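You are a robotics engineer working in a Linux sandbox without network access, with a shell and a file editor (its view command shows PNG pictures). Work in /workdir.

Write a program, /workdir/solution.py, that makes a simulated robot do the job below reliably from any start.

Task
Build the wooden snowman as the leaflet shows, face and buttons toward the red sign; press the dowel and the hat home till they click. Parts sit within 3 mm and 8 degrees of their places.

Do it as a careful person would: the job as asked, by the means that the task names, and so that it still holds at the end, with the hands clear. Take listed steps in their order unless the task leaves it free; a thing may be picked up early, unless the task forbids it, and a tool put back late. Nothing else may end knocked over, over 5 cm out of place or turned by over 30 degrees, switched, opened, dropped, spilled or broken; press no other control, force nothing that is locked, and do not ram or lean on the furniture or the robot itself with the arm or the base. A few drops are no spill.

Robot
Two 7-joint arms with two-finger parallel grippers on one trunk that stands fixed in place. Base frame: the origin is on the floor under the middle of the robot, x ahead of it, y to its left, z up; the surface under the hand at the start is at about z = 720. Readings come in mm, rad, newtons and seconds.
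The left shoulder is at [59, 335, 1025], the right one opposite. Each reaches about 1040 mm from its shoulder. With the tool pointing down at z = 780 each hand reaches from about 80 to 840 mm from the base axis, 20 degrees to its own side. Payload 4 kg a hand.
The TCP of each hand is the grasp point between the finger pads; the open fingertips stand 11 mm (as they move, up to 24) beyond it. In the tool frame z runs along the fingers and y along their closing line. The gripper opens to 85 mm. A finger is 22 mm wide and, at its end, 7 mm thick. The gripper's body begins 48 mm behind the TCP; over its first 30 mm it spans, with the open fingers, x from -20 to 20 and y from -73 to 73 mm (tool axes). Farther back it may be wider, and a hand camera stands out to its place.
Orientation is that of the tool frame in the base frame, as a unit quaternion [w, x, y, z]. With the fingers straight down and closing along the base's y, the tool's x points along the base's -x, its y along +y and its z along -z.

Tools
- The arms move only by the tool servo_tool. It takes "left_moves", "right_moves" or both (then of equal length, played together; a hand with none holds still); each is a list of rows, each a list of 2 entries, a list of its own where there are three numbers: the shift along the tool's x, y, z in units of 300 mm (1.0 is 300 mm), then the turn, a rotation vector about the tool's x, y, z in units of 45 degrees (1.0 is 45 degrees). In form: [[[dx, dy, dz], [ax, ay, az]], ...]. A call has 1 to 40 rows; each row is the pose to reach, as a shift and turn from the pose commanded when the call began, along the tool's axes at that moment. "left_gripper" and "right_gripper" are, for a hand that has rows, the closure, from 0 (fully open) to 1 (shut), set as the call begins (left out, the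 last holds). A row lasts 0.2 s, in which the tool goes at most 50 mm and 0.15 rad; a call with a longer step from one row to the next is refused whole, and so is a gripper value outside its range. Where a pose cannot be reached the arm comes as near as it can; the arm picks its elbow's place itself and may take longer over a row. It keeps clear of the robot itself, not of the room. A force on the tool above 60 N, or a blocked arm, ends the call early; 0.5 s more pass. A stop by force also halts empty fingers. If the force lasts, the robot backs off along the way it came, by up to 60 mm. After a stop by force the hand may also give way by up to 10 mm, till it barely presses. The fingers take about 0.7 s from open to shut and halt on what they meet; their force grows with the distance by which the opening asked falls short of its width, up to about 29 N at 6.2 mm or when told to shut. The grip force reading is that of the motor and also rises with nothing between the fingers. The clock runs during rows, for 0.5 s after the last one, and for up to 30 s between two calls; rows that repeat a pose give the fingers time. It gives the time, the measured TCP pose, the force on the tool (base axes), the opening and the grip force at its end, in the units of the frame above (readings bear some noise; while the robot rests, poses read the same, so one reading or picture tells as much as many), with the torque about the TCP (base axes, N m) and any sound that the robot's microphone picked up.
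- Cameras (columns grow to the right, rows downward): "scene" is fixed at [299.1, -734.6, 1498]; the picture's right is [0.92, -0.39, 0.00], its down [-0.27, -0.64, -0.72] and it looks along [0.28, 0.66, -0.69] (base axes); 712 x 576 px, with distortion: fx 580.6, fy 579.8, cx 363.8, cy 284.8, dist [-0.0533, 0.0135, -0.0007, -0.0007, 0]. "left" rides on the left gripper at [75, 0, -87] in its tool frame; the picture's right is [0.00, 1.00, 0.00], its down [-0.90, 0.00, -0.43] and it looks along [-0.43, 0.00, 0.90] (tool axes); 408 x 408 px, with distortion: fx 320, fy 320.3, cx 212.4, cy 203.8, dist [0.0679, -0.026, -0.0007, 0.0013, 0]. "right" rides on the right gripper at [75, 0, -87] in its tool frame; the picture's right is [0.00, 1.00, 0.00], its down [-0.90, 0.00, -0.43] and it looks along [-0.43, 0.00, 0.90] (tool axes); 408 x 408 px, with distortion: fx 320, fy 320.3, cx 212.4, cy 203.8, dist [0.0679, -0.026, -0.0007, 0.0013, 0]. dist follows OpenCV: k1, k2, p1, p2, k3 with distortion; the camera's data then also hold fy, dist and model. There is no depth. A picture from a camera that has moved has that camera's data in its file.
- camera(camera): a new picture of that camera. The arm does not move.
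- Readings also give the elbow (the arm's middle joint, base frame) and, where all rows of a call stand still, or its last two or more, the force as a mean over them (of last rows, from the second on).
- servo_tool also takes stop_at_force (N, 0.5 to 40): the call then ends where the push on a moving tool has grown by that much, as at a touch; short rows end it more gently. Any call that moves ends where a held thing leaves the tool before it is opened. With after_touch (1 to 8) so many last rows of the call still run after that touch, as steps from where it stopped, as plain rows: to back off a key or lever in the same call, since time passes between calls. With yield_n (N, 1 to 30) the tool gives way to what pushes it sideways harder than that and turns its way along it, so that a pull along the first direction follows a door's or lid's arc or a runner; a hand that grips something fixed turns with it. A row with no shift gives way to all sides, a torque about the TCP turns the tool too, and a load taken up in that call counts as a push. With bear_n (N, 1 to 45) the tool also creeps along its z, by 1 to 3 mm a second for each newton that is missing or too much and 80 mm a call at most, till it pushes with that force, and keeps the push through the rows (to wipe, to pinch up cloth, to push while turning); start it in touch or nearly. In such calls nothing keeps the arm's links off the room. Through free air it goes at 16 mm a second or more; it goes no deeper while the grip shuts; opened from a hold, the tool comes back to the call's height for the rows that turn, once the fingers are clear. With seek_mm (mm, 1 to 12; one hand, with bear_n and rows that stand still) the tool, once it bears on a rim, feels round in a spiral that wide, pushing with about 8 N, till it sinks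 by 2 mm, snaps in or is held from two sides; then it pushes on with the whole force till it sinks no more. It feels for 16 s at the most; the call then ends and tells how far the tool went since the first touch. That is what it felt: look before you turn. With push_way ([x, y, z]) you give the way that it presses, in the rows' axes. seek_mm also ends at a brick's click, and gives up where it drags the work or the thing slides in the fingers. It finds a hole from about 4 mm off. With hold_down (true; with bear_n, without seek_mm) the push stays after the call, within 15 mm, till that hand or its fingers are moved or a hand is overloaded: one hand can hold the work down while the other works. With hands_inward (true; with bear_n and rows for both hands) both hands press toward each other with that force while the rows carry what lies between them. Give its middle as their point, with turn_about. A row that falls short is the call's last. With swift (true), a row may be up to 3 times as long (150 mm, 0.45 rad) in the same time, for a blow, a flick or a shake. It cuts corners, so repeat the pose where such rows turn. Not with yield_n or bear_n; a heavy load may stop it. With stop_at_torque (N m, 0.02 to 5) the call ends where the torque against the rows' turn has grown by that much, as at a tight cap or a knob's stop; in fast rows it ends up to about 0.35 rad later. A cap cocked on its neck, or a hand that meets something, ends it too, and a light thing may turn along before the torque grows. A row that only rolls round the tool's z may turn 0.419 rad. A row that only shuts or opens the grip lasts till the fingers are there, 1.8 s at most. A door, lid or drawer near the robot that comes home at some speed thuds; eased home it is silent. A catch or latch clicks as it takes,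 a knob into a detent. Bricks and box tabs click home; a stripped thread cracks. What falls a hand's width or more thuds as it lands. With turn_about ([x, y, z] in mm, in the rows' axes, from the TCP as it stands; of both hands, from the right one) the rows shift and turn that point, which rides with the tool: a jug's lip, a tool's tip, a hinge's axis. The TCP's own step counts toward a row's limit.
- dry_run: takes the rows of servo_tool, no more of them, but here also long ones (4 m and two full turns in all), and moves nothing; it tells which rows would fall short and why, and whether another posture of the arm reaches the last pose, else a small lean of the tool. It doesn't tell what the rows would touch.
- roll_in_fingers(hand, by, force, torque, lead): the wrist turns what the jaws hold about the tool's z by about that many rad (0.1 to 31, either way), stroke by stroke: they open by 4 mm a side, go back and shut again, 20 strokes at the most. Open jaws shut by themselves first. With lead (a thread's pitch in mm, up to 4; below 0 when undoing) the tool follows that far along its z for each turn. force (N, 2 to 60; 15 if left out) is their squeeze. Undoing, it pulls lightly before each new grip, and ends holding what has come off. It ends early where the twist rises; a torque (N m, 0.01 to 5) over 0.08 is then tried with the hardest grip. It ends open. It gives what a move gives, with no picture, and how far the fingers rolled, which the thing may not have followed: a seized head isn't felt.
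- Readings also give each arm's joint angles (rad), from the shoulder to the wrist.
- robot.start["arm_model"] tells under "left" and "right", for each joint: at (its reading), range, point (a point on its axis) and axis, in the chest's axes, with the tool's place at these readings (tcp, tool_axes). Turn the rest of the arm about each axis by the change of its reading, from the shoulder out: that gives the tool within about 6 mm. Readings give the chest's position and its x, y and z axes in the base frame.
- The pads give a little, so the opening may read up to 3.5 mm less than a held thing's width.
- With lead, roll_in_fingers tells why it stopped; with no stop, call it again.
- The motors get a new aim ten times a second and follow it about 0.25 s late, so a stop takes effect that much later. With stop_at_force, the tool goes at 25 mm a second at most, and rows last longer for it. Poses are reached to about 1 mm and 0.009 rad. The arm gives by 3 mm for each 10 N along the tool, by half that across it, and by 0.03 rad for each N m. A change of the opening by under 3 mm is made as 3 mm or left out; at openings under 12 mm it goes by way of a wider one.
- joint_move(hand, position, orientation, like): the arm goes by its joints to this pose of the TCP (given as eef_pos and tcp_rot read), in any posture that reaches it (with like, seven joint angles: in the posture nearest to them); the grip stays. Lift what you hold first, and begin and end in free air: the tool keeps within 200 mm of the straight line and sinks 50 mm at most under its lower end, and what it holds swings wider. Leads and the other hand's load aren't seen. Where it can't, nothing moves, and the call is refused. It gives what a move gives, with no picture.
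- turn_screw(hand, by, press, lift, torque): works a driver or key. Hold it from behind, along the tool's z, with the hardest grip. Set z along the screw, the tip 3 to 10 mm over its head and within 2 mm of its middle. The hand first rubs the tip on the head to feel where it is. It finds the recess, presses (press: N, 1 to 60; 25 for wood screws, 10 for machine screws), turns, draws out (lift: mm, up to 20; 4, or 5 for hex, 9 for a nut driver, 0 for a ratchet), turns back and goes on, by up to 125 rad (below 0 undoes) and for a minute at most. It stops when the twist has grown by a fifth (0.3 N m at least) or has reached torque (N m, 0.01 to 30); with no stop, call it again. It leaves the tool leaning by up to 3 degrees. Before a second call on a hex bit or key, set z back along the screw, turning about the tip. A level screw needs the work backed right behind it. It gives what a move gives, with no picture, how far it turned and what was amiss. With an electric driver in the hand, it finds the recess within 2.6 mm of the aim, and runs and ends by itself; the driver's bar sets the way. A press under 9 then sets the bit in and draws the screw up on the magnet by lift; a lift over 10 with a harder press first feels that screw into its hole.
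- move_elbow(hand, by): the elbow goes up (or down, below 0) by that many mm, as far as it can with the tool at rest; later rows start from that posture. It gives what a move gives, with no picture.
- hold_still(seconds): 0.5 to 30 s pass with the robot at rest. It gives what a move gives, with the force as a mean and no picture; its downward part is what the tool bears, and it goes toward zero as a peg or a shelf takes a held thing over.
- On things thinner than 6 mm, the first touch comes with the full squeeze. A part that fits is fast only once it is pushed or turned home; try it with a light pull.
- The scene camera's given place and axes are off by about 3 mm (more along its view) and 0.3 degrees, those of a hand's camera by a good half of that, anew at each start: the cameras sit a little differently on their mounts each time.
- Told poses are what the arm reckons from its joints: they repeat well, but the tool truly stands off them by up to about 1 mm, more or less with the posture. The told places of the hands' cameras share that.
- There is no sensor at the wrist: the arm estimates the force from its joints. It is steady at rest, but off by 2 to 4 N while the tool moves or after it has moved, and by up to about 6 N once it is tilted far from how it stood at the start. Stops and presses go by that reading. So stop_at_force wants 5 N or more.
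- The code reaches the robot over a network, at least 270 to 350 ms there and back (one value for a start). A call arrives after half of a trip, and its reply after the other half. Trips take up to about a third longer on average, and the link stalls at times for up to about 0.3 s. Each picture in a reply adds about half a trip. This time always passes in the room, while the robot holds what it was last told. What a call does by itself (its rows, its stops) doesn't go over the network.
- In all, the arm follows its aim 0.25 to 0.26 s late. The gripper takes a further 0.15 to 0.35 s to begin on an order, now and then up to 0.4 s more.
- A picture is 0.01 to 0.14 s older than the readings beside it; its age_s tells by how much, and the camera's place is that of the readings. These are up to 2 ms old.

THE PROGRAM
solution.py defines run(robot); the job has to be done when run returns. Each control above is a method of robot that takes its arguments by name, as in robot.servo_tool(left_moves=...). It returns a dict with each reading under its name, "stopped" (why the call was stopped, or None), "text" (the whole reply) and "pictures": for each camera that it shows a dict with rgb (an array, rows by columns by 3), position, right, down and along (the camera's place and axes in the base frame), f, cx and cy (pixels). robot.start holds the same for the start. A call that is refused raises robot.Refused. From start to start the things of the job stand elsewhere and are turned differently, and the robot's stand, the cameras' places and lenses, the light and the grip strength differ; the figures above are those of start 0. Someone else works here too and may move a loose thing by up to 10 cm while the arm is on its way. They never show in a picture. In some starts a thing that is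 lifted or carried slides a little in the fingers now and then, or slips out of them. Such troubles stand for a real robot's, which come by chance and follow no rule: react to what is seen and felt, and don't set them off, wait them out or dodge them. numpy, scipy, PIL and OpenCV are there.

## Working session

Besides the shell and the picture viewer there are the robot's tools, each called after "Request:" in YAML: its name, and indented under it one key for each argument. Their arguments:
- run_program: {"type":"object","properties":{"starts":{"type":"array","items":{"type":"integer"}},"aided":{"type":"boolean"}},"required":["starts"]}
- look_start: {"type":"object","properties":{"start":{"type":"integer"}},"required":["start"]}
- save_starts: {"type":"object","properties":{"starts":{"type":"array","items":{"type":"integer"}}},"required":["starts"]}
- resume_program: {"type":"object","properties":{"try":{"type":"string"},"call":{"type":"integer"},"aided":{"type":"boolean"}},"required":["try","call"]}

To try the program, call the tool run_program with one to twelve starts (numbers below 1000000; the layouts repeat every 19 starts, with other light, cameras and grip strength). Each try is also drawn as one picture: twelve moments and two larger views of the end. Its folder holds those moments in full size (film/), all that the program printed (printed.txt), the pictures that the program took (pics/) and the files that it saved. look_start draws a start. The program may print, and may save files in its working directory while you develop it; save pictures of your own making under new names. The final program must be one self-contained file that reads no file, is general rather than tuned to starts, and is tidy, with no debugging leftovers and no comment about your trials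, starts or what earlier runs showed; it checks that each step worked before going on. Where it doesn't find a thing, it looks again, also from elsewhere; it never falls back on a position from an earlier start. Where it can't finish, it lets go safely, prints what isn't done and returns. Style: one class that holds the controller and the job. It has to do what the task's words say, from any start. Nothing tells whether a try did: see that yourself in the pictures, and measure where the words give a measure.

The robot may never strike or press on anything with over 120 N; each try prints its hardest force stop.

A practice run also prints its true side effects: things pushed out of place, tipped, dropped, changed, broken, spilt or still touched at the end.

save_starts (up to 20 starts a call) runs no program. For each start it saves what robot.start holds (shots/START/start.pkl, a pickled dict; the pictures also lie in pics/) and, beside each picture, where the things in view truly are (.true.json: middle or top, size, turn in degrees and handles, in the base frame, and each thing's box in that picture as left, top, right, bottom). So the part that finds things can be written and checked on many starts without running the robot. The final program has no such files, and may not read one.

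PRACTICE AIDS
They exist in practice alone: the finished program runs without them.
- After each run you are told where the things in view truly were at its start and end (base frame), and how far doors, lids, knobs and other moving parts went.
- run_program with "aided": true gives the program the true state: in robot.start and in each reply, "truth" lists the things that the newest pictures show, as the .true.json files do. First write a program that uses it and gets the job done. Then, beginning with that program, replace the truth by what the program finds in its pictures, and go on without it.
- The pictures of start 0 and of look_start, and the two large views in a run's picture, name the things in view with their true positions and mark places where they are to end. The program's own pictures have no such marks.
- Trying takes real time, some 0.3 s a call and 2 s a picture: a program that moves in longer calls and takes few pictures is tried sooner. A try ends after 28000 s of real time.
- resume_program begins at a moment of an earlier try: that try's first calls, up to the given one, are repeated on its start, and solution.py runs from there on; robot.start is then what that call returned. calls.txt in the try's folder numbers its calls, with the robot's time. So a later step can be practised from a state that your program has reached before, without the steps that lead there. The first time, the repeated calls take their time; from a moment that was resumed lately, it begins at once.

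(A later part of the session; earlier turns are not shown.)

View /workdir/v/sc0.png

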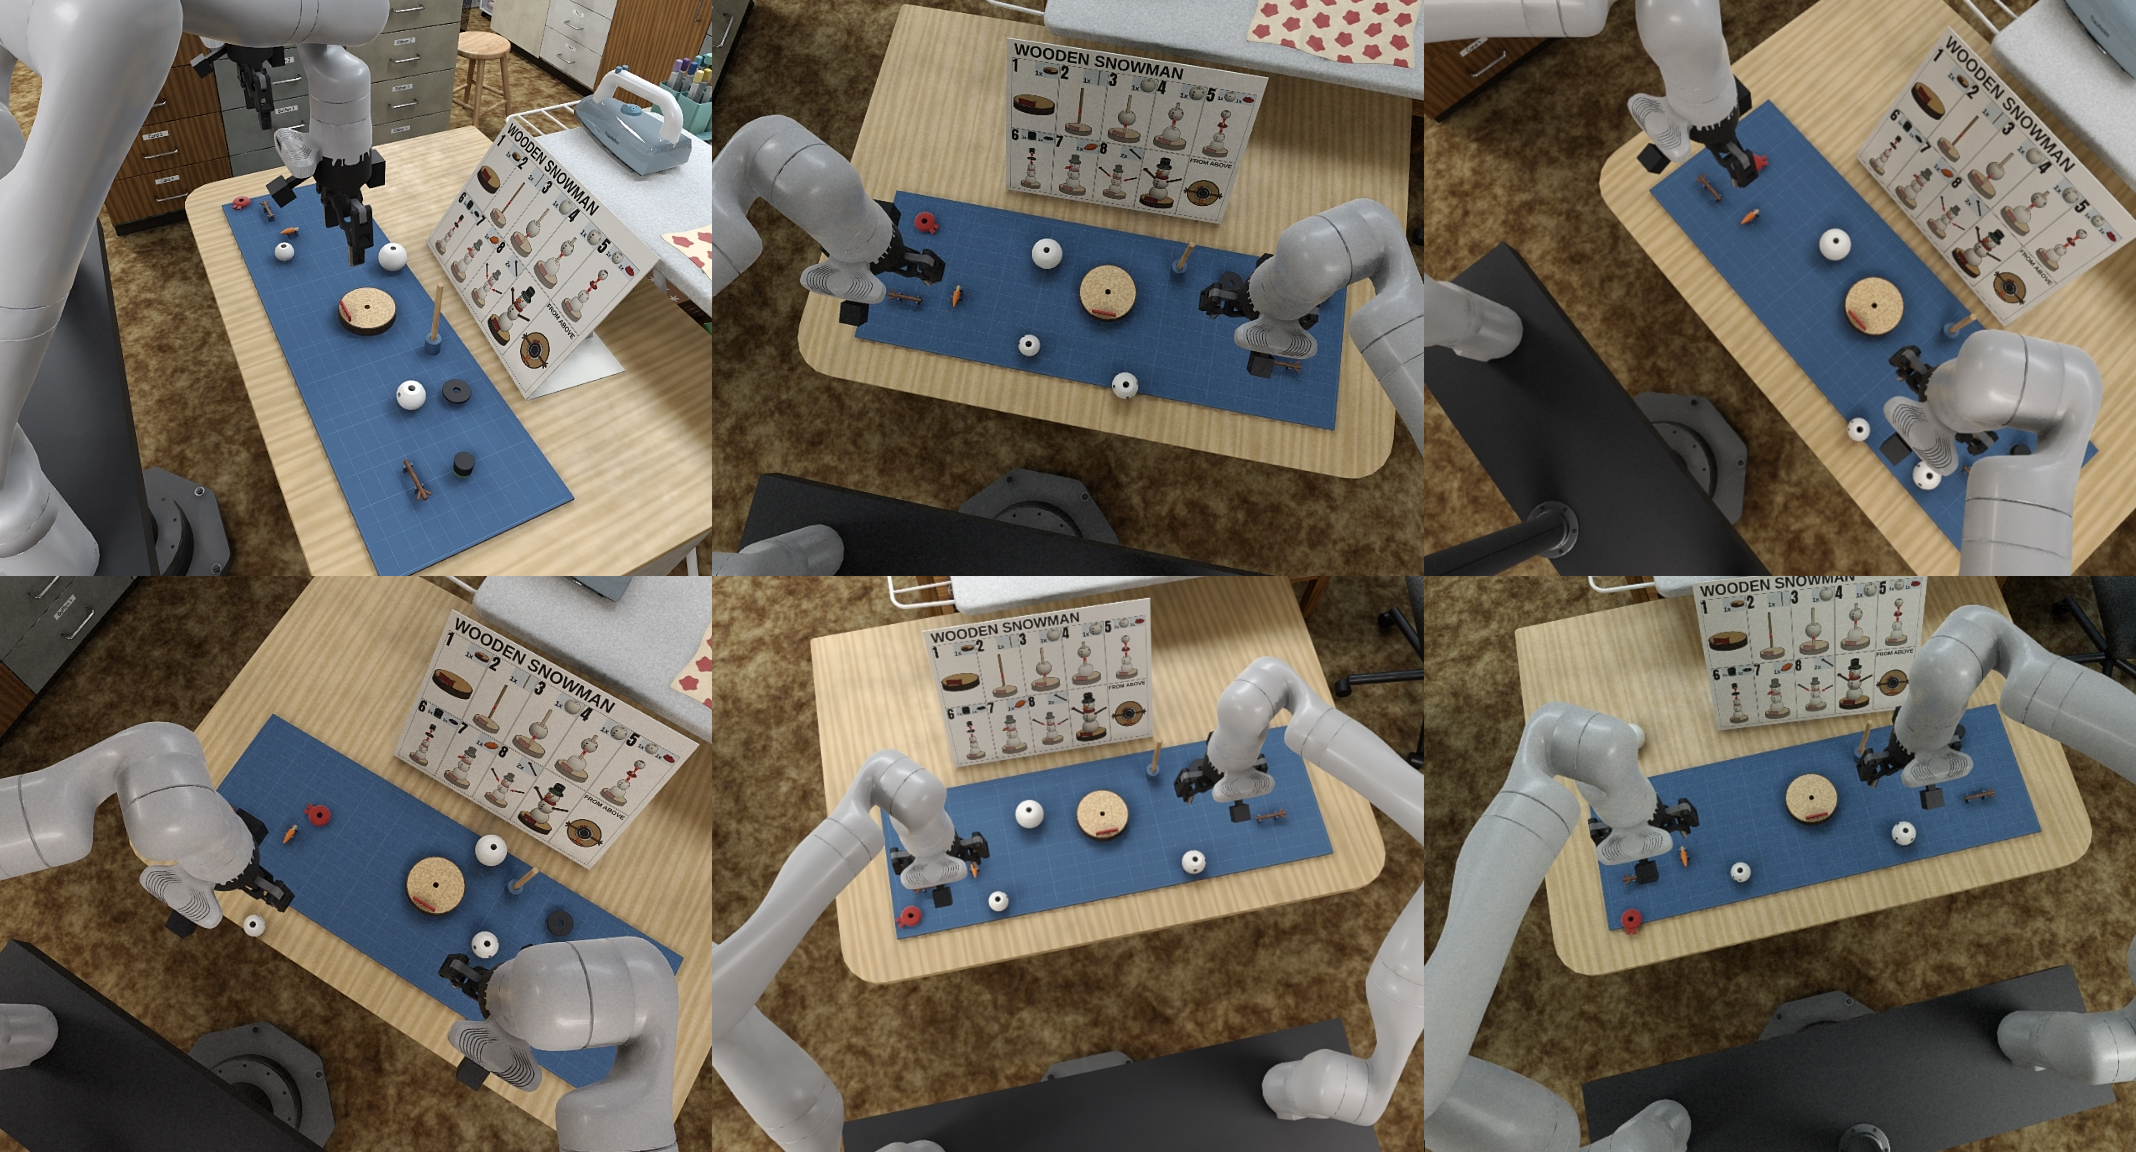

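View /workdir/v/leaf0.png

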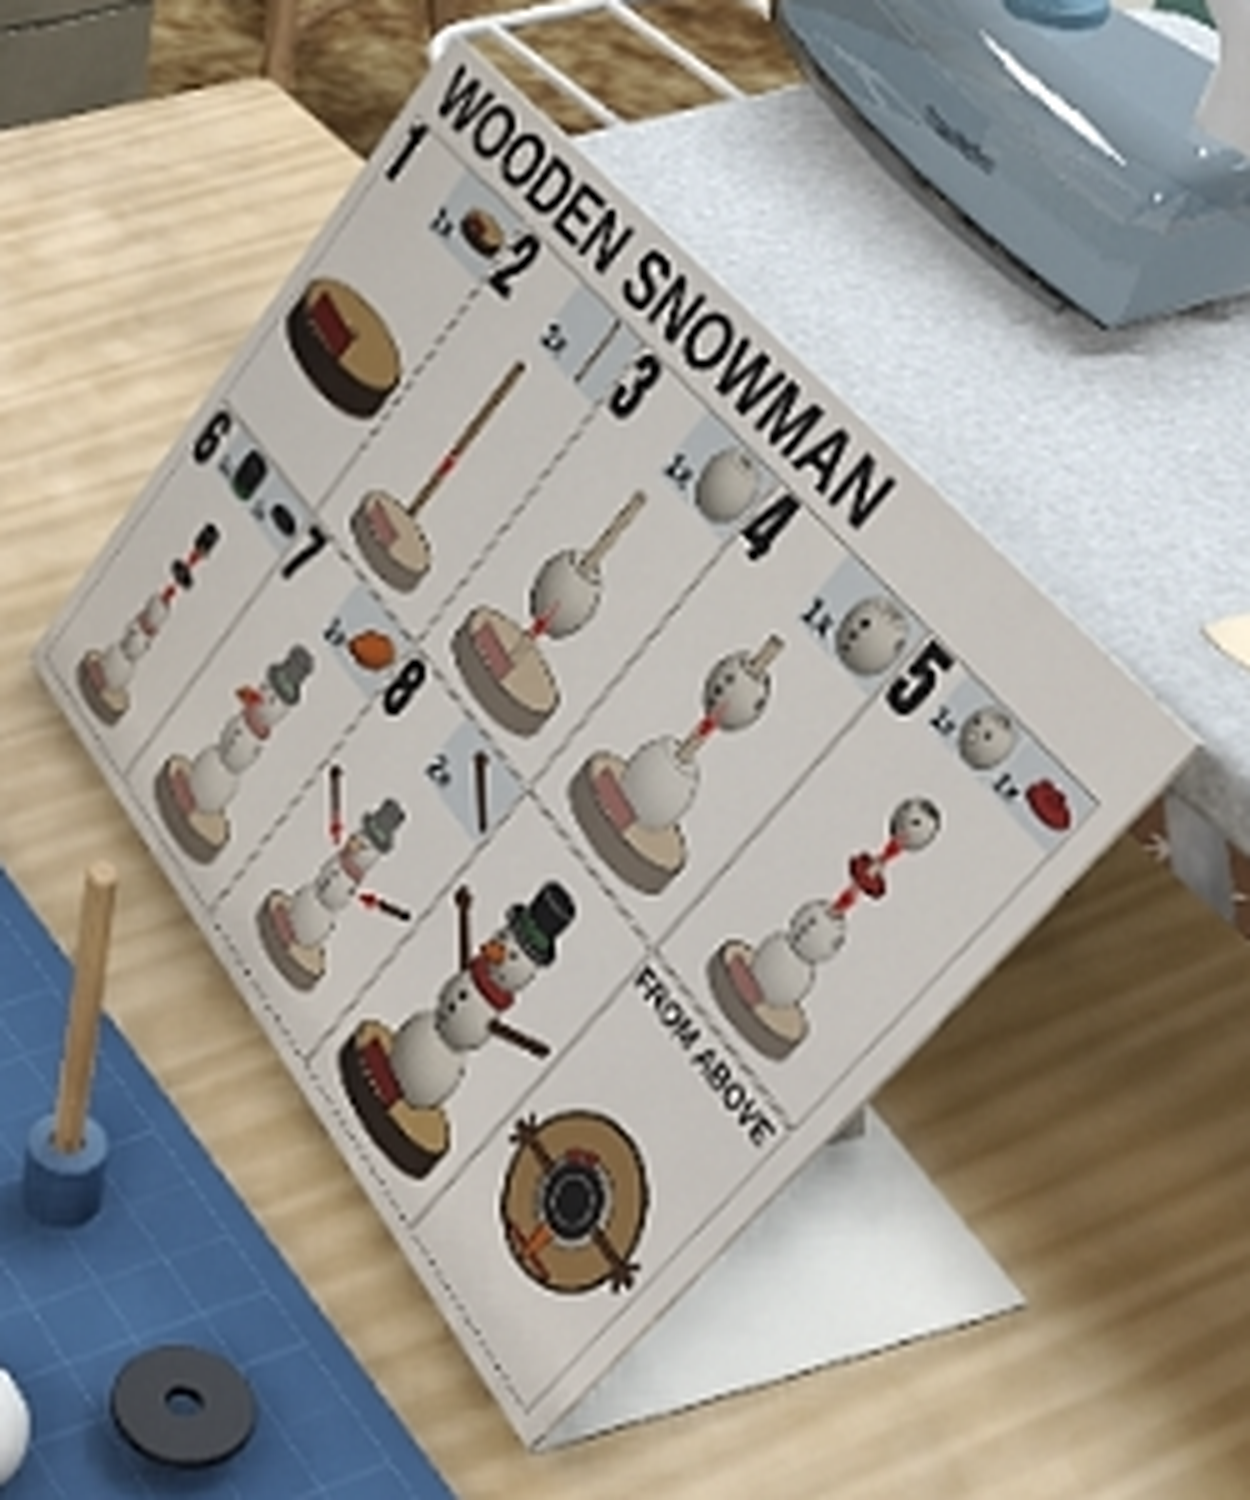

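```bash
cd /workdir; python3 -c "
import json,pickle
for s in range(19):
    T={}
    for c in ('scene','left','right'):
        d=json.load(open(f'shots/{s}/pics/000_{c}.true.json'))
        for t in d['things']: T[(t['name'],tuple(t['centre']))]=t
    st=[t for t in T.values() if t['name']=='log stand'][0]
    print('--',s,'stand',st['centre'],st['yaw'], 'cam',json.load(open(f'shots/{s}/pics/000_scene.json'))['position'])
    for t in sorted(T.values(),key=lambda t:t['name']):
        if t['name'] in('log stand',): continue
        rel=[a-b for a,b in zip(t['centre'],st['centre'])][:2]
        if t['name'] in ('carrot nose','hat brim','long dowel','snowman project board','twig arm') and s>0:
            if (t['name'],tuple(rel),t['tilt']) in known: continue
        print('     ',t['name'],t['centre'],'rel',rel,t['yaw'],t['tilt'])
    if s==0: known={(t['name'],tuple([a-b for a,b in zip(t['centre'],st['centre'])][:2]),t['tilt']) for t in T.values()}
    p=pickle.load(open(f'shots/{s}/start.pkl','rb'))
    print('      hands',p['left_eef_pos'],p['right_eef_pos'],p['chest position'], p['pictures']['left']['f'],p['pictures']['scene']['f'],len(T))
"
```

```text
-- 0 stand [595.0, -65.0, 743.0] -90.0 cam [299.1, -734.6, 1498.0]
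      buttoned ball [582.0, -268.0, 745.0] rel [-13.0, -203.0] 175.0 0
      carrot nose [535.0, 205.0, 742.0] rel [-60.0, 270.0] 180.0 0
      felt scarf [468.0, 360.0, 730.0] rel [-127.0, 425.0] 104.0 0
      hat brim [655.0, -285.0, 737.0] rel [60.0, -220.0] -90.0 0
      hat crown [599.0, -403.0, 739.0] rel [4.0, -338.0] -66.0 0
      large ball [694.0, 38.0, 749.0] rel [99.0, 103.0] -54.0 0
      long dowel [665.0, -185.0, 804.0] rel [70.0, -120.0] 180.0 0
      snowman head [505.0, 144.0, 742.0] rel [-90.0, 209.0] -152.0 0
      snowman leaflet [869.0, -136.0, 853.0] rel [274.0, -71.0] -95.0 0
      snowman project board [575.0, -65.0, 738.0] rel [-20.0, 0.0] -90.0 0
      twig arm [515.0, 297.0, 742.0] rel [-80.0, 362.0] 90.0 0
      twig arm [525.0, -397.0, 742.0] rel [-70.0, -332.0] -90.0 0
      hands [501.8, 207.2, 1013.1] [523.6, -144.7, 986.3] [0.1, 0.1, 1024.7] 320.0 580.6 13
-- 1 stand [595.0, -65.0, 743.0] -90.0 cam [322.2, -56.3, 1812.2]
      buttoned ball [434.0, -125.0, 745.0] rel [-161.0, -60.0] -71.0 0
      felt scarf [665.0, 298.0, 730.0] rel [70.0, 363.0] 118.0 0
      hat crown [671.0, -455.0, 739.0] rel [76.0, -390.0] -57.0 0
      large ball [644.0, 58.0, 749.0] rel [49.0, 123.0] -107.0 0
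      snowman head [472.0, 55.0, 742.0] rel [-123.0, 120.0] 160.0 0
      snowman leaflet [865.0, -42.0, 853.0] rel [270.0, 23.0] -89.0 0
      hands [496.2, 221.5, 1032.8] [533.5, -260.0, 992.0] [-0.1, -0.0, 1024.7] 320.0 607.9 13
-- 2 stand [595.0, -65.0, 743.0] -90.0 cam [337.1, -128.1, 1783.1]
      buttoned ball [468.0, -334.0, 745.0] rel [-127.0, -269.0] -176.0 0
      felt scarf [613.0, 285.0, 730.0] rel [18.0, 350.0] -152.0 0
      hat crown [612.0, -413.0, 739.0] rel [17.0, -348.0] -43.0 0
      large ball [616.0, 63.0, 749.0] rel [21.0, 128.0] 120.0 0
      snowman head [432.0, -205.0, 742.0] rel [-163.0, -140.0] -155.0 0
      snowman leaflet [856.0, -39.0, 853.0] rel [261.0, 26.0] -93.0 0
      hands [502.8, 204.8, 1037.4] [497.9, -218.4, 1017.6] [0.0, -0.2, 1024.8] 320.0 602.2 13
-- 3 stand [645.0, -115.0, 743.0] -90.0 cam [396.0, -126.1, 1784.1]
      buttoned ball [600.0, -241.0, 745.0] rel [-45.0, -126.0] -43.0 0
      felt scarf [647.0, 137.0, 730.0] rel [2.0, 252.0] -34.0 0
      hat crown [661.0, -474.0, 739.0] rel [16.0, -359.0] -120.0 0
      large ball [751.0, -166.0, 749.0] rel [106.0, -51.0] 151.0 0
      snowman head [414.0, 115.0, 736.0] rel [-231.0, 230.0] -108.0 180
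      hands [451.2, 89.3, 1043.6] [485.9, -245.0, 1068.1] [0.0, 0.1, 1024.8] 320.0 602.6 12
-- 4 stand [645.0, -115.0, 743.0] -90.0 cam [122.1, 42.2, 2103.1]
      buttoned ball [510.0, -269.0, 745.0] rel [-135.0, -154.0] -10.0 0
      felt scarf [516.0, 296.0, 730.0] rel [-129.0, 411.0] -15.0 0
      hat crown [688.0, -450.0, 739.0] rel [43.0, -335.0] -171.0 0
      large ball [672.0, 28.0, 749.0] rel [27.0, 143.0] -103.0 0
      snowman head [509.0, 119.0, 742.0] rel [-136.0, 234.0] 33.0 0
      snowman leaflet [905.0, -52.0, 853.0] rel [260.0, 63.0] -92.0 0
      hands [513.5, 178.4, 989.0] [559.7, -282.6, 972.5] [-0.1, 0.1, 1024.9] 320.0 731.4 13
-- 5 stand [595.0, -65.0, 743.0] -90.0 cam [212.4, 78.1, 1814.3]
      buttoned ball [482.0, -224.0, 745.0] rel [-113.0, -159.0] -154.0 0
      felt scarf [434.0, 329.0, 730.0] rel [-161.0, 394.0] 45.0 0
      hat crown [668.0, -395.0, 739.0] rel [73.0, -330.0] -151.0 0
      large ball [810.0, 264.0, 743.0] rel [215.0, 329.0] -13.0 180
      snowman head [479.0, 104.0, 742.0] rel [-116.0, 169.0] -127.0 0
      snowman leaflet [868.0, -130.0, 853.0] rel [273.0, -65.0] -96.0 0
      hands [499.3, 213.1, 997.6] [513.8, -177.4, 994.6] [0.0, -0.0, 1024.9] 320.0 572.2 13
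-- 6 stand [595.0, 35.0, 743.0] -90.0 cam [224.8, -115.6, 1790.1]
      buttoned ball [448.0, -333.0, 745.0] rel [-147.0, -368.0] -81.0 0
      felt scarf [460.0, 438.0, 730.0] rel [-135.0, 403.0] -95.0 0
      hat crown [618.0, -346.0, 739.0] rel [23.0, -381.0] -45.0 0
      large ball [702.0, 187.0, 749.0] rel [107.0, 152.0] -84.0 0
      snowman head [490.0, 221.0, 742.0] rel [-105.0, 186.0] 102.0 0
      hands [489.8, 392.3, 1030.9] [374.3, -38.9, 1027.3] [-0.1, -0.1, 1024.9] 320.0 595.8 12
-- 7 stand [595.0, -15.0, 743.0] -90.0 cam [333.2, 88.7, 1753.2]
      buttoned ball [496.0, -204.0, 745.0] rel [-99.0, -189.0] 94.0 0
      felt scarf [494.0, 243.0, 730.0] rel [-101.0, 258.0] -62.0 0
      hat crown [583.0, -358.0, 739.0] rel [-12.0, -343.0] -100.0 0
      large ball [696.0, 105.0, 749.0] rel [101.0, 120.0] 43.0 0
      snowman head [507.0, 94.0, 742.0] rel [-88.0, 109.0] 75.0 0
      hands [469.2, 274.3, 1034.7] [443.2, -122.8, 1076.6] [-0.0, -0.0, 1024.9] 320.0 589.4 12
-- 8 stand [595.0, -65.0, 743.0] -90.0 cam [154.1, -226.1, 2079.1]
      buttoned ball [586.0, -317.0, 745.0] rel [-9.0, -252.0] 147.0 0
      felt scarf [546.0, 300.0, 730.0] rel [-49.0, 365.0] -92.0 0
      hat crown [631.0, -396.0, 739.0] rel [36.0, -331.0] -169.0 0
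      large ball [616.0, 158.0, 749.0] rel [21.0, 223.0] 70.0 0
      snowman head [433.0, -216.0, 742.0] rel [-162.0, -151.0] -113.0 0
      hands [478.1, 259.3, 1042.2] [440.7, -128.9, 1053.4] [0.0, 0.1, 1024.9] 320.0 731.4 12
-- 9 stand [595.0, -65.0, 743.0] -90.0 cam [239.4, 686.9, 1338.6]
      buttoned ball [433.0, -198.0, 745.0] rel [-162.0, -133.0] -52.0 0
      felt scarf [646.0, 294.0, 730.0] rel [51.0, 359.0] 123.0 0
      hat crown [639.0, -431.0, 739.0] rel [44.0, -366.0] 27.0 0
      large ball [695.0, -111.0, 749.0] rel [100.0, -46.0] -166.0 0
      snowman head [525.0, 51.0, 742.0] rel [-70.0, 116.0] -54.0 0
      hands [439.0, 137.0, 1074.3] [483.0, -249.3, 1041.0] [-0.1, -0.1, 1024.6] 320.0 671.7 12
-- 10 stand [645.0, -65.0, 743.0] -90.0 cam [348.6, -92.6, 1784.6]
      buttoned ball [499.0, 37.0, 745.0] rel [-146.0, 102.0] 97.0 0
      felt scarf [684.0, 268.0, 730.0] rel [39.0, 333.0] -136.0 0
      hat crown [715.0, -461.0, 739.0] rel [70.0, -396.0] -67.0 0
      large ball [671.0, 57.0, 749.0] rel [26.0, 122.0] -143.0 0
      snowman head [522.0, 115.0, 742.0] rel [-123.0, 180.0] 112.0 0
      hands [509.7, 187.2, 1027.0] [438.8, -139.2, 1046.8] [-0.0, -0.0, 1025.1] 320.0 578.9 12
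-- 11 stand [595.0, -65.0, 743.0] -90.0 cam [-310.9, -1077.8, 1958.0]
      buttoned ball [448.0, -374.0, 745.0] rel [-147.0, -309.0] 144.0 0
      felt scarf [472.0, 290.0, 730.0] rel [-123.0, 355.0] 123.0 0
      hat crown [593.0, -370.0, 739.0] rel [-2.0, -305.0] -24.0 0
      large ball [782.0, 270.0, 743.0] rel [187.0, 335.0] 124.0 0
      snowman head [368.0, 158.0, 736.0] rel [-227.0, 223.0] -81.0 180
      snowman leaflet [850.0, -26.0, 853.0] rel [255.0, 39.0] -91.0 0
      hands [498.9, 215.5, 997.1] [531.3, -116.4, 1006.6] [-0.2, -0.1, 1024.7] 320.0 731.4 13
-- 12 stand [595.0, -115.0, 743.0] -90.0 cam [188.7, 29.9, 2094.4]
      buttoned ball [472.0, -452.0, 745.0] rel [-123.0, -337.0] 18.0 0
      felt scarf [455.0, 219.0, 730.0] rel [-140.0, 334.0] 145.0 0
      hat crown [628.0, -447.0, 739.0] rel [33.0, -332.0] 52.0 0
      large ball [620.0, 38.0, 749.0] rel [25.0, 153.0] 47.0 0
      snowman head [509.0, 18.0, 742.0] rel [-86.0, 133.0] 30.0 0
      hands [523.9, 144.7, 1001.9] [486.3, -242.2, 1063.8] [-0.0, 0.2, 1024.9] 320.0 720.2 12
-- 13 stand [645.0, -115.0, 743.0] -90.0 cam [334.4, -110.7, 1787.4]
      buttoned ball [536.0, 1.0, 745.0] rel [-109.0, 116.0] 81.0 0
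      felt scarf [603.0, 317.0, 730.0] rel [-42.0, 432.0] -165.0 0
      hat crown [615.0, -447.0, 739.0] rel [-30.0, -332.0] 174.0 0
      large ball [687.0, 76.0, 749.0] rel [42.0, 191.0] -77.0 0
      snowman head [605.0, -3.0, 742.0] rel [-40.0, 112.0] 79.0 0
      hands [515.0, 173.5, 1030.2] [491.3, -232.8, 1031.6] [-0.0, 0.1, 1024.8] 320.0 572.8 12
-- 14 stand [645.0, -65.0, 743.0] -90.0 cam [122.7, -288.4, 2107.7]
      buttoned ball [595.0, -299.0, 745.0] rel [-50.0, -234.0] 8.0 0
      felt scarf [513.0, 346.0, 730.0] rel [-132.0, 411.0] -103.0 0
      hat crown [677.0, -346.0, 739.0] rel [32.0, -281.0] -74.0 0
      large ball [666.0, 128.0, 749.0] rel [21.0, 193.0] 78.0 0
      snowman head [637.0, 40.0, 742.0] rel [-8.0, 105.0] -106.0 0
      hands [469.5, 274.3, 1012.0] [521.9, -149.5, 997.5] [-0.1, 0.1, 1024.7] 320.0 731.4 12
-- 15 stand [595.0, -15.0, 743.0] -90.0 cam [36.2, 169.2, 2073.9]
      buttoned ball [566.0, -180.0, 745.0] rel [-29.0, -165.0] -157.0 0
      felt scarf [420.0, 322.0, 728.0] rel [-175.0, 337.0] -43.0 14
      hat crown [664.0, -398.0, 739.0] rel [69.0, -383.0] -166.0 0
      large ball [647.0, 185.0, 749.0] rel [52.0, 200.0] -19.0 0
      snowman head [365.0, 238.0, 736.0] rel [-230.0, 253.0] 7.0 180
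      snowman leaflet [862.0, -54.0, 853.0] rel [267.0, -39.0] -84.0 0
      hands [467.4, 277.9, 1074.3] [515.5, -169.7, 1025.6] [0.1, -0.2, 1024.7] 320.0 731.4 13
-- 16 stand [595.0, -115.0, 743.0] -90.0 cam [127.5, -370.6, 2071.6]
      buttoned ball [440.0, -86.0, 745.0] rel [-155.0, 29.0] -94.0 0
      felt scarf [422.0, 218.0, 729.0] rel [-173.0, 333.0] 101.0 17
      hat crown [590.0, -388.0, 739.0] rel [-5.0, -273.0] -54.0 0
      large ball [697.0, 123.0, 749.0] rel [102.0, 238.0] -78.0 0
      snowman head [496.0, 18.0, 742.0] rel [-99.0, 133.0] -93.0 0
      snowman leaflet [848.0, -116.0, 853.0] rel [253.0, -1.0] -91.0 0
      hands [440.1, 135.8, 1056.9] [497.7, -218.0, 1016.1] [0.3, 0.1, 1024.7] 320.0 731.4 13
-- 17 stand [595.0, -65.0, 743.0] -90.0 cam [358.2, -888.4, 1113.8]
      buttoned ball [462.0, -367.0, 745.0] rel [-133.0, -302.0] 74.0 0
      felt scarf [697.0, 199.0, 730.0] rel [102.0, 264.0] 97.0 0
      hat crown [617.0, -349.0, 739.0] rel [22.0, -284.0] -146.0 0
      large ball [702.0, -72.0, 749.0] rel [107.0, -7.0] -114.0 0
      snowman head [543.0, 133.0, 742.0] rel [-52.0, 198.0] 84.0 0
      snowman leaflet [857.0, -70.0, 853.0] rel [262.0, -5.0] -88.0 0
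      hands [441.9, 127.8, 1074.6] [509.1, -190.2, 1042.4] [-0.0, 0.0, 1024.7] 320.0 669.6 13
-- 18 stand [645.0, -115.0, 743.0] -90.0 cam [78.1, -739.9, 1339.6]
      buttoned ball [533.0, -310.0, 745.0] rel [-112.0, -195.0] 66.0 0
      felt scarf [527.0, 147.0, 730.0] rel [-118.0, 262.0] 65.0 0
      hat crown [677.0, -496.0, 739.0] rel [32.0, -381.0] -30.0 0
      large ball [752.0, 124.0, 749.0] rel [107.0, 239.0] 6.0 0
      snowman head [609.0, -264.0, 742.0] rel [-36.0, -149.0] 109.0 0
      hands [495.8, 221.3, 1001.9] [489.1, -237.6, 1071.9] [-0.0, -0.1, 1024.9] 320.0 731.4 12
```

View /workdir/v/sc6.png

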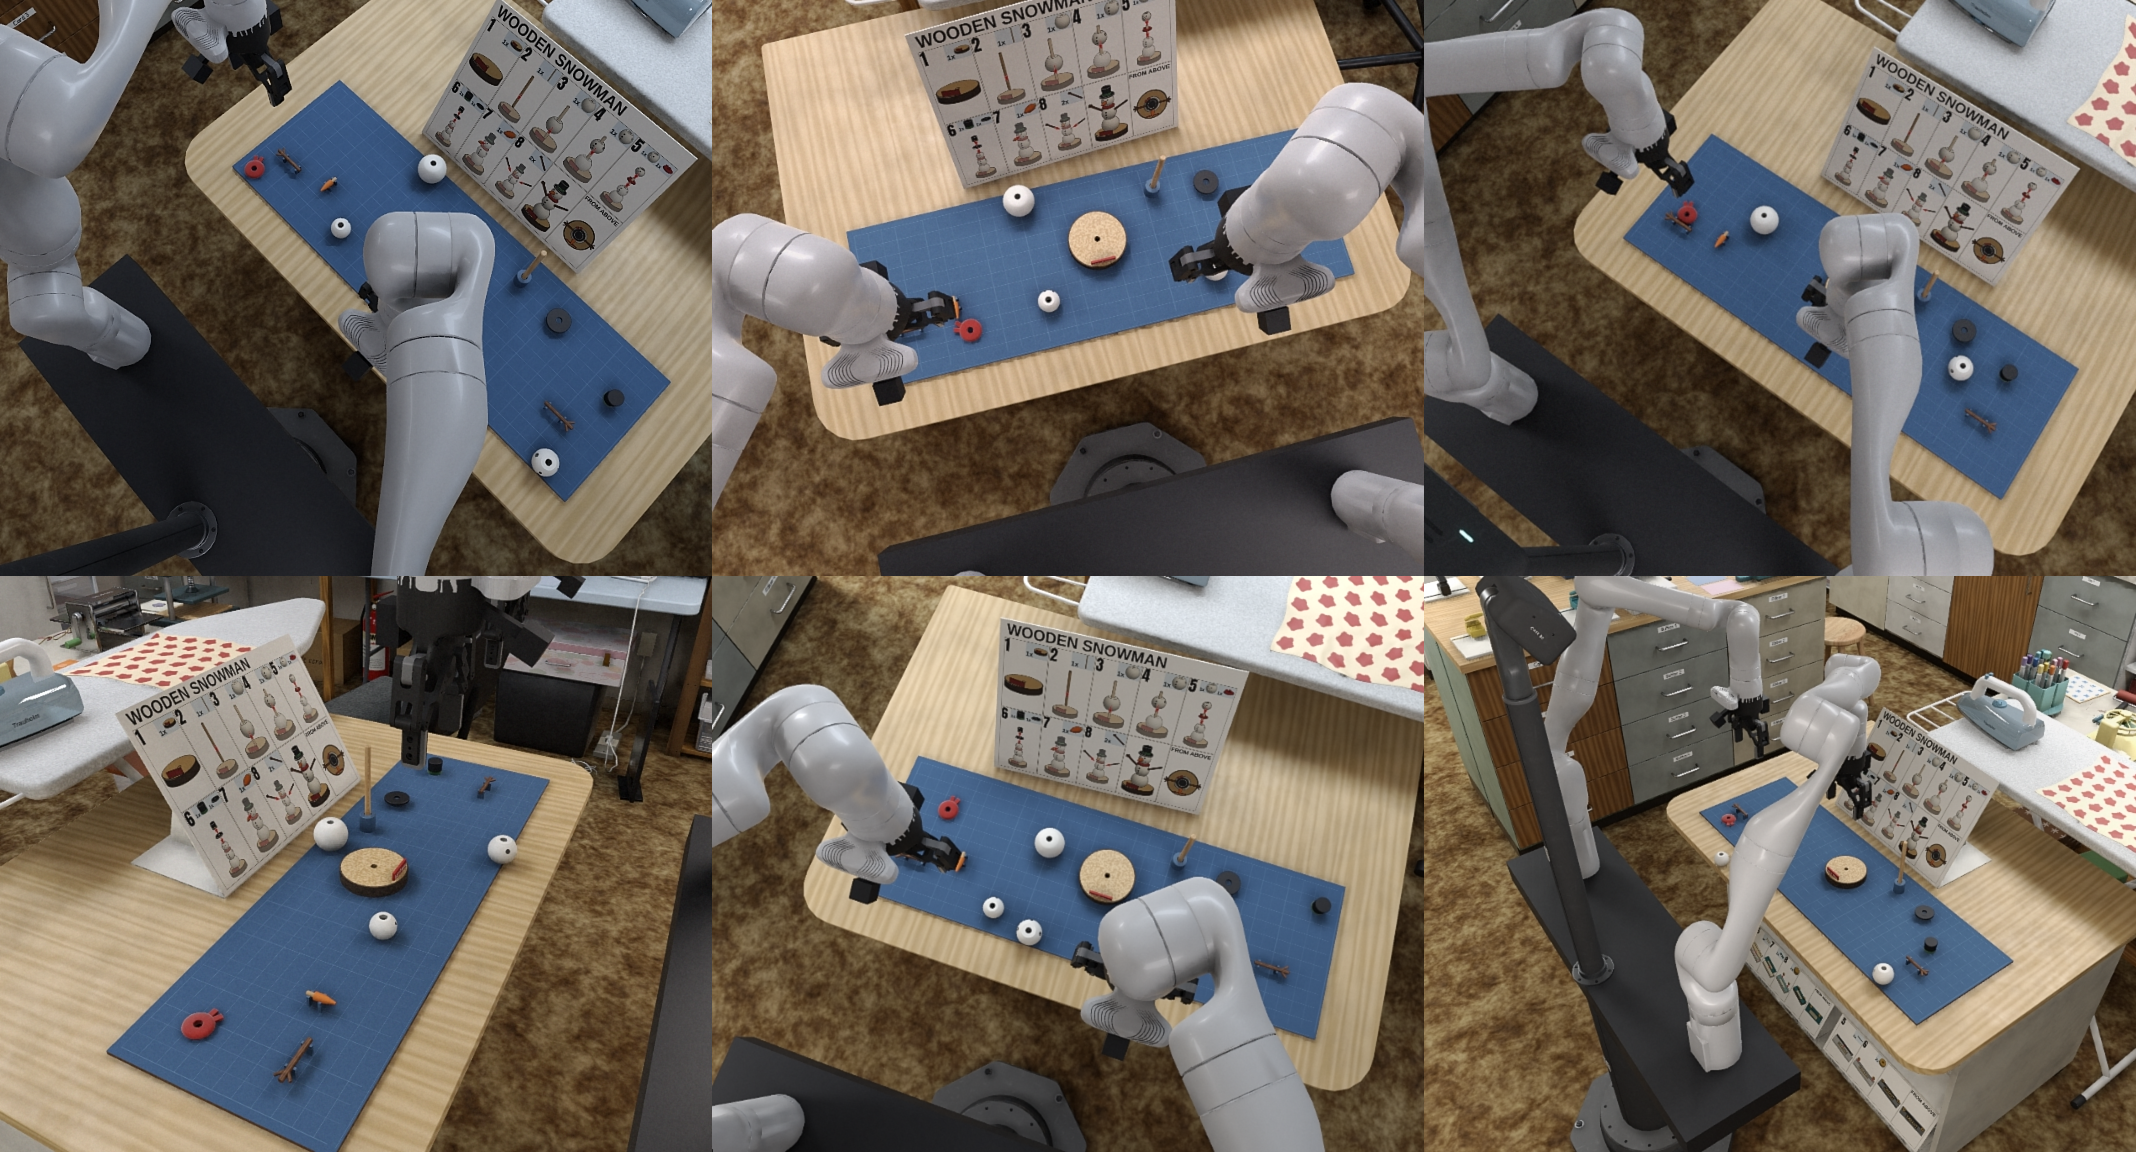

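View /workdir/v/sc12.png

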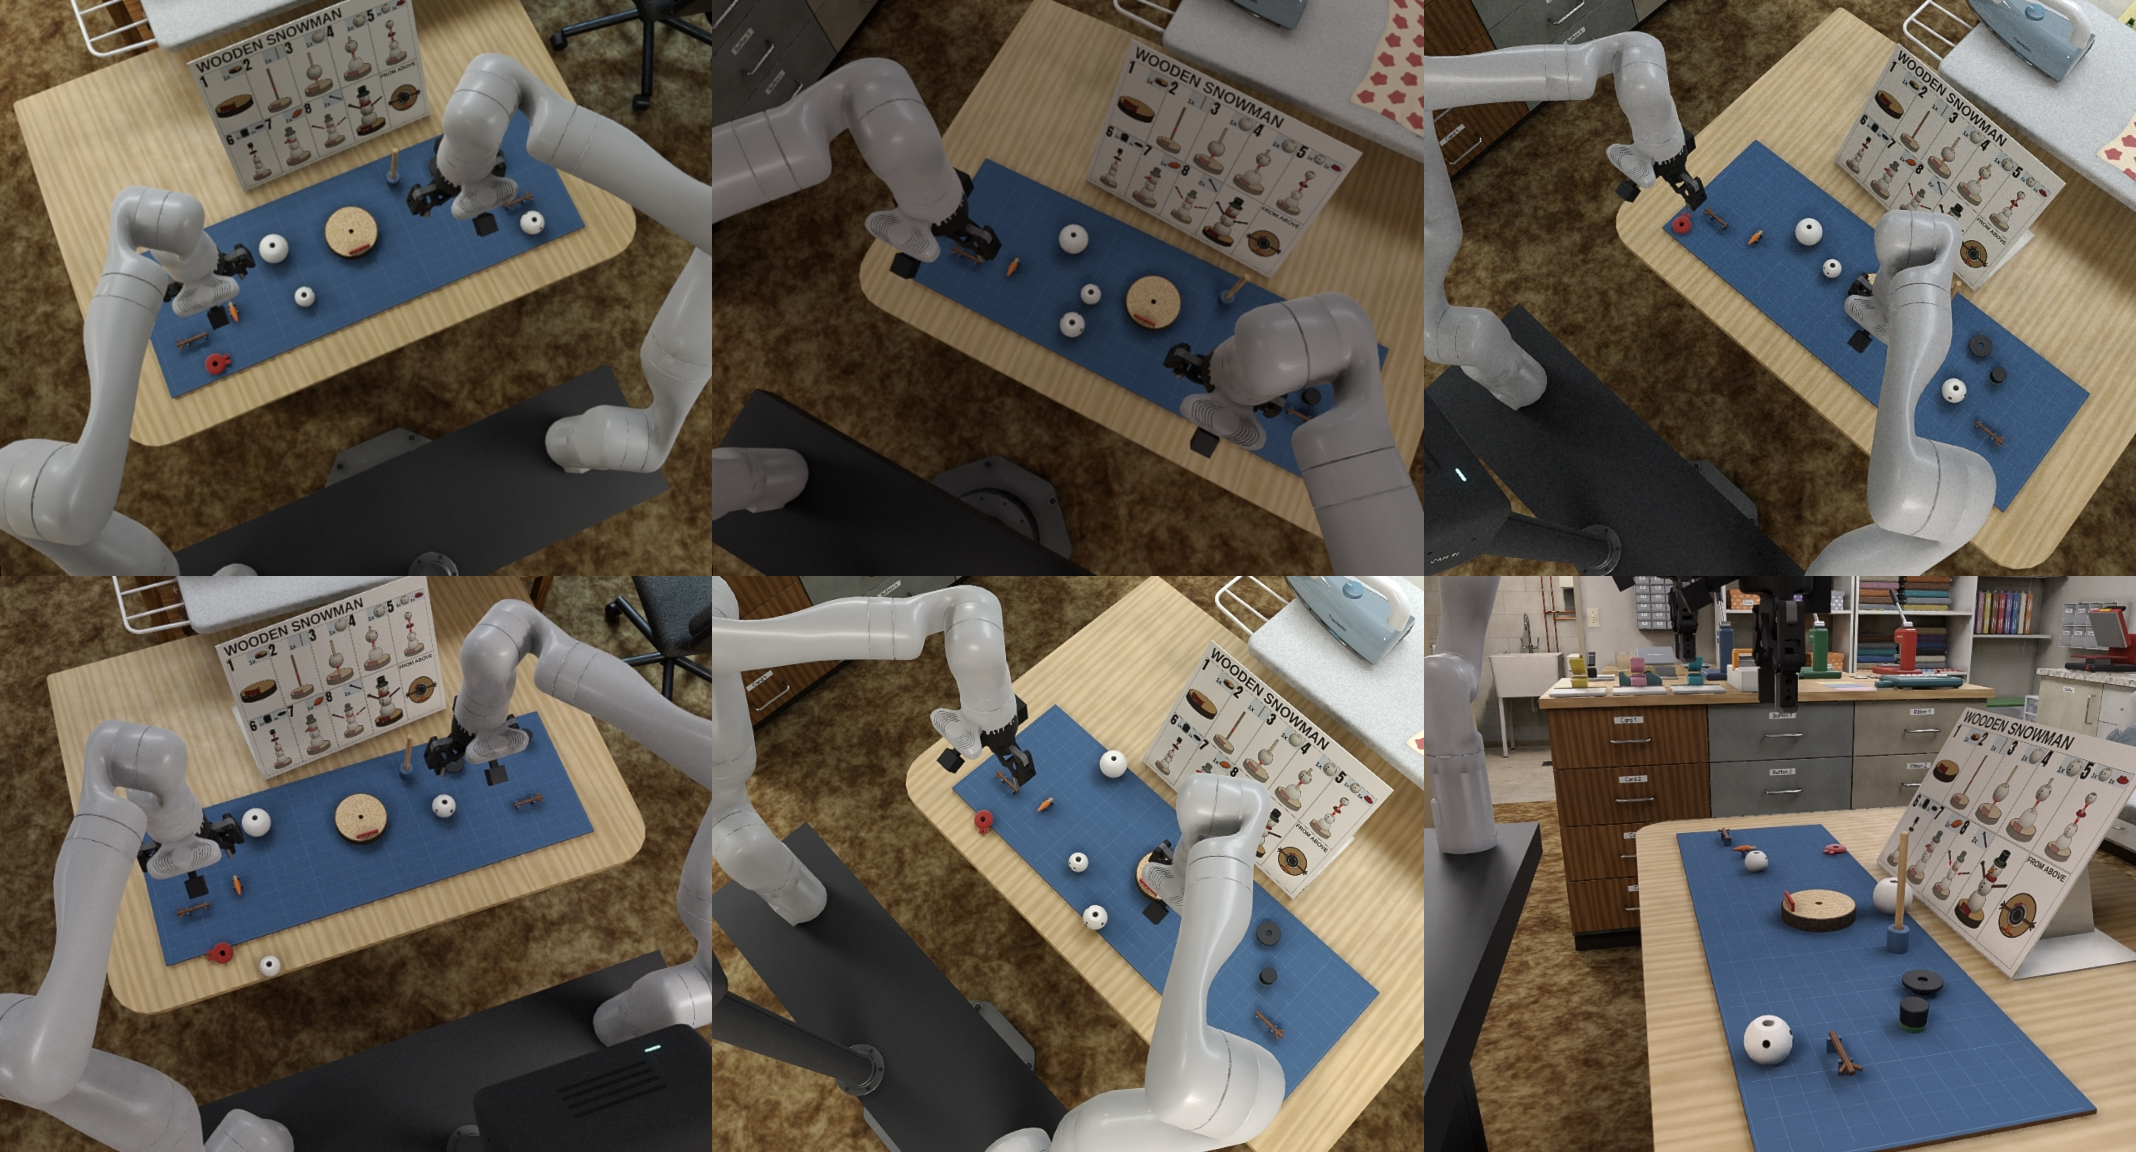

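```bash
cd /workdir; mkdir -p dev; cat > dev/base.py <<'EOF'
import numpy as np, pickle, os, math
from scipy.spatial.transform import Rotation as Rot
def q2R(q): return Rot.from_quat([q[1],q[2],q[3],q[0]]).as_matrix()
def R2q(R):
    q=Rot.from_matrix(R).as_quat(); return [float(q[3]),float(q[0]),float(q[1]),float(q[2])]
DOWN=np.diag([-1.,1,-1])
def rx(d): return Rot.from_euler('x',d,degrees=True).as_matrix()
def ry(d): return Rot.from_euler('y',d,degrees=True).as_matrix()
def rz(d): return Rot.from_euler('z',d,degrees=True).as_matrix()
class Base:
    def __init__(s,robot):
        s.r=robot; s.last=robot.start; s.log=[]
        s.cmd={h:s.pose(h) for h in('left','right')}
    def pose(s,h): return np.array(s.last[h+'_eef_pos'],float),q2R(s.last[h+'_tcp_rot'])
    def take(s,r):
        s.last={**s.last,**r}; return r
    def move(s,h,p,R=None,grip=None,step=40,ang=0.13,hold=0,quiet=False,**kw):
        p=np.array(p,float)
        p0,R0=s.cmd[h]
        if R is None: R=R0
        d=p-p0; rv=Rot.from_matrix(R0.T@R).as_rotvec()
        n=max(1,math.ceil(np.linalg.norm(d)/step),math.ceil(np.linalg.norm(rv)/ang))
        if n+hold>40:
            s.move(h,p0+d/2,R0@Rot.from_rotvec(rv/2).as_matrix(),grip,step,ang,0,quiet,**kw)
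            return s.move(h,p,R,grip,step,ang,hold,quiet,**kw)
        rows=[[list(map(float,R0.T@d*k/n/300)),list(map(float,rv*k/n/(math.pi/4)))] for k in range(1,n+1)]
        rows+=[rows[-1]]*hold
        a={h+'_moves':rows,**kw}
        if grip is not None: a[h+'_gripper']=float(grip)
        r=s.take(s.r.servo_tool(**a))
        s.cmd[h]=(p,R)
        pm,Rm=s.pose(h)
        e=Rot.from_matrix(Rm@R.T).as_rotvec(degrees=True)
        if r['stopped'] or any(k in kw for k in('bear_n','yield_n')): s.cmd[h]=(pm,Rm)
        if not quiet: print(h,'t',r['clock'],'to',p.round(1),'err',(pm-p).round(1),e.round(2),'F',r[h+'_ft_force'],'w',r[h+'_gripper_width'],r[h+'_finger_force'],'stop',r['stopped'],list(r.get('pictures',{})))
        return r
    def snap(s,cam,tag):
        r=s.take(s.r.camera(camera=cam))
        s.log.append((tag,cam,{k:v for k,v in r.items()}))
        return r['pictures'][cam]
    def save(s,name='log.pkl'): pickle.dump(s.log,open(name,'wb'))
def look_at(target,R,dist):
    """TCP position so that the camera of a tool with axes R has target at dist on its axis"""
    return np.array(target,float)-R@(np.array([75,0,-87.])+dist*np.array([-0.43,0,0.903]))
EOF
cat > dev/e1.py <<'EOF'
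def run(robot):
    print(os.getcwd(), os.listdir('.'))
    print(robot.start.get('truth'))
    b=Base(robot)
    print([m for m in dir(robot) if not m.startswith('_')])
    # leaflet
    R=ry(-35)@DOWN
    for i,(y,z) in enumerate([(-60,880),(-200,880),(-260,800),(-150,800),(-30,800)]):
        x=800+(z-720)*0.6
        r=b.move('right',look_at([x,y,z],R,230)+[0,0,0] if z>850 else look_at([x,y,z+15],ry(-15)@DOWN,250),R if z>850 else ry(-15)@DOWN)
        if i==0: print(r['text']); print({k:type(v) for k,v in r.items()})
        b.snap('right',f'leaf{i}')
    b.save()
EOF
cat dev/base.py dev/e1.py > solution.py
```

```text
(no output)
```

Request:
run_program:
  starts: [0]
  aided: true

```text
start 0: the program ran to its end; ended at 12 s after 10 calls; force stops 0; side effects: none; picture: runs/002_start0/film.png
truly, at the start (base frame, mm): large ball middle [694.0, 38.0, 749.0], turned -54.0 degrees; buttoned ball middle [582.0, -268.0, 745.0], turned 175.0 degrees; felt scarf middle [468.0, 360.0, 730.0], turned 104.0 degrees; snowman head middle [505.0, 144.0, 742.0], turned -152.0 degrees; hat brim middle [655.0, -285.0, 737.0], turned -90.0 degrees; carrot nose middle [535.0, 205.0, 742.0], turned 180.0 degrees; twig arm middle [515.0, 297.0, 742.0], turned 90.0 degrees; twig arm middle [525.0, -397.0, 742.0], turned -90.0 degrees; long dowel middle [665.0, -185.0, 804.0], turned 180.0 degrees; hat crown middle [599.0, -403.0, 739.0], turned -66.0 degrees; log stand middle [595.0, -65.0, 743.0], turned -90.0 degrees; snowman project board middle [575.0, -65.0, 738.0], turned -90.0 degrees; snowman leaflet middle [869.0, -136.0, 853.0], turned -95.0 degrees
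truly, at the end (base frame, mm): large ball middle [694.0, 38.0, 749.0], turned -54.0 degrees; buttoned ball middle [582.0, -268.0, 745.0], turned 175.0 degrees; felt scarf middle [468.0, 360.0, 730.0], turned 104.0 degrees; snowman head middle [505.0, 144.0, 742.0], turned -152.0 degrees; hat brim middle [655.0, -285.0, 737.0], turned -90.0 degrees; carrot nose middle [535.0, 205.0, 742.0], turned 180.0 degrees; twig arm middle [515.0, 297.0, 742.0], turned 90.0 degrees; twig arm middle [525.0, -397.0, 742.0], turned -90.0 degrees; long dowel middle [665.0, -185.0, 804.0], turned 180.0 degrees; hat crown middle [599.0, -403.0, 739.0], turned -66.0 degrees; snowman leaflet middle [869.0, -136.0, 853.0], turned -95.0 degrees; log stand middle [595.0, -65.0, 743.0], turned -90.0 degrees; snowman project board middle [575.0, -65.0, 738.0], turned -90.0 degrees; iron heat dial middle [1220.0, 45.0, 958.0], turned to 0.0 degrees (shut 0.0, open 270.0); iron middle [1220.0, 59.0, 955.0], turned -90.0 degrees
truly, parts that move: iron heat dial turns from 0 (shut) to 270 (open) degrees: 0 at the start, 0 to 0 on the way, 0 at the end
rd', 'centre': [575.0, -65.0, 738.0], 'size': [880.0, 295.0, 36.0], 'yaw': -90.0, 'tilt': 0, 'foot_top_z': [720.0, 756.0]}, {'name': 'snowman leaflet', 'centre': [869.0, -136.0, 853.0], 'size': [420.0, 193.0, 265.0], 'yaw': -95.0, 'tilt': 0, 'foot_top_z': [720.0, 985.0]}]
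['Refused', 'start']
right t 2.3 to [807.2 -60.  965.2] err [0.2 1.  0.9] [-0.11  0.31 -0.03] F [-0.9, 1.7, -0.7] w 85.1 0.0 stop None []
clock: 2.3
left_eef_pos: [501.8, 207.1, 1013.0]
left_tcp_rot: [0.0, 0.002, 1.0, 0.0]
left_ft_force: [0.0, 0.5, 0.1]
left_ft_torque: [-0.18, 0.05, -0.12]
left_gripper_width: 85.1
left_finger_force: 0.0
left_joint angles: [-0.271, 0.525, -0.876, 1.461, 0.407, 1.344, 2.515]
left_elbow: [256.9, 393.0, 1391.1]
right_eef_pos: [807.4, -59.0, 966.1]
right_tcp_rot: [0.298, 0.0, 0.954, -0.001]
right_ft_force: [-0.9, 1.7, -0.7]
right_ft_torque: [-0.17, -0.21, -0.2]
right_gripper_width: 85.1
right_finger_force: 0.0
right_joint angles: [0.293, 0.922, -0.398, 0.899, 0.75, 0.902, 2.346]
right_elbow: [380.9, -239.1, 1281.0]
right joints allow a turn about the tool's z of: [6.109, -0.698]
chest position: [0.1, 0.1, 1024.7]
chest axes: [[1.0, 0.0, 0.0], [0.0, 1.0, 0.0], [0.0, 0.0, 1.0]]
{'stopped': <class 'NoneType'>, 'text': <class 'str'>, 'clock': <class 'float'>, 'left_eef_pos': <class 'list'>, 'left_tcp_rot': <class 'list'>, 'left_ft_force': <class 'list'>, 'left_ft_torque': <class 'list'>, 'left_gripper_width': <class 'float'>, 'left_finger_force': <class 'float'>, 'left_joint angles': <class 'list'>, 'left_elbow': <class 'list'>, 'right_eef_pos': <class 'list'>, 'right_tcp_rot': <class 'list'>, 'right_ft_force': <class 'list'>, 'right_ft_torque': <class 'list'>, 'right_gripper_width': <class 'float'>, 'right_finger_force': <class 'float'>, 'right_joint angles': <class 'list'>, 'right_elbow': <class 'list'>, "right joints allow a turn about the tool's z of": <class 'list'>, 'chest position': <class 'list'>, 'chest axes': <class 'list'>, 'truth': <class 'list'>, 'pictures': <class 'dict'>}
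right t 4.5 to [ 807.2 -200.   965.2] err [-0.4  0.3  0.6] [ 0.14 -0.02 -0.07] F [-1.3, 0.1, 0.8] w 85.1 0.0 stop None []
right t 6.6 to [ 780.7 -260.   940.6] err [0.1 1.3 1. ] [-0.03 -0.17  0.23] F [-1.0, 2.4, 0.1] w 85.1 0.1 stop None []
right t 9.3 to [ 780.7 -150.   940.6] err [ 0.6 -0.2  0.8] [-0.13 -0.06  0.1 ] F [-0.1, 0.4, -1.7] w 85.1 0.0 stop None []
right t 11.8 to [780.7 -30.  940.6] err [-1.1 -1.3 -0. ] [ 0.34 -0.29  0.04] F [-1.8, -1.0, -1.8] w 85.1 0.1 stop None []
```

```bash
cd /workdir; ls -R runs | head -60; cat runs/002_start0/calls.txt; head -c 600 runs/002_start0/printed.txt
```

```text
runs:
002_start0

runs/002_start0:
calls.txt
film
film.png
log.pkl
pics
printed.txt
solution.py

runs/002_start0/film:
00_0s.png
01_0s.png
02_7s.png
03_7s.png
04_7s.png
05_7s.png
06_12s.png
07_12s.png
08_12s.png
09_12s.png
10_12s.png
11_12s.png

runs/002_start0/pics:
000_left.json
000_left.png
000_right.json
000_right.png
000_scene.json
000_scene.png
002_right.json
002_right.png
004_right.json
004_right.png
007_right.json
007_right.png
009_right.json
009_right.png
012_right.json
012_right.png
1 2.3 s servo_tool
2 2.6 s camera
3 4.5 s servo_tool
4 4.9 s camera
5 6.6 s servo_tool
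6 7.0 s camera
7 9.3 s servo_tool
8 9.7 s camera
9 11.8 s servo_tool
10 12.1 s camera
/workdir/runs/002_start0 ['.link', 'solution.py', 'printed.txt', 'pics']
[{'name': 'large ball', 'centre': [694.0, 38.0, 749.0], 'size': [56.0, 56.0, 46.0], 'yaw': -54.0, 'tilt': 0, 'foot_top_z': [726.0, 772.0]}, {'name': 'buttoned ball', 'centre': [582.0, -268.0, 745.0], 'size': [46.0, 46.0, 38.0], 'yaw': 175.0, 'tilt': 0, 'foot_top_z': [726.0, 764.0]}, {'name': 'felt scarf', 'centre': [468.0, 360.0, 730.0], 'size': [45.0, 49.0, 8.0], 'yaw': 104.0, 'tilt': 0, 'foot_top_z': [726.0, 734.0]}, {'name': 'snowman head', 'centre': [505.0, 144.0, 742.0], 'size': [38.0, 38.0, 32.0], 'yaw': -152.0, 'ti
```

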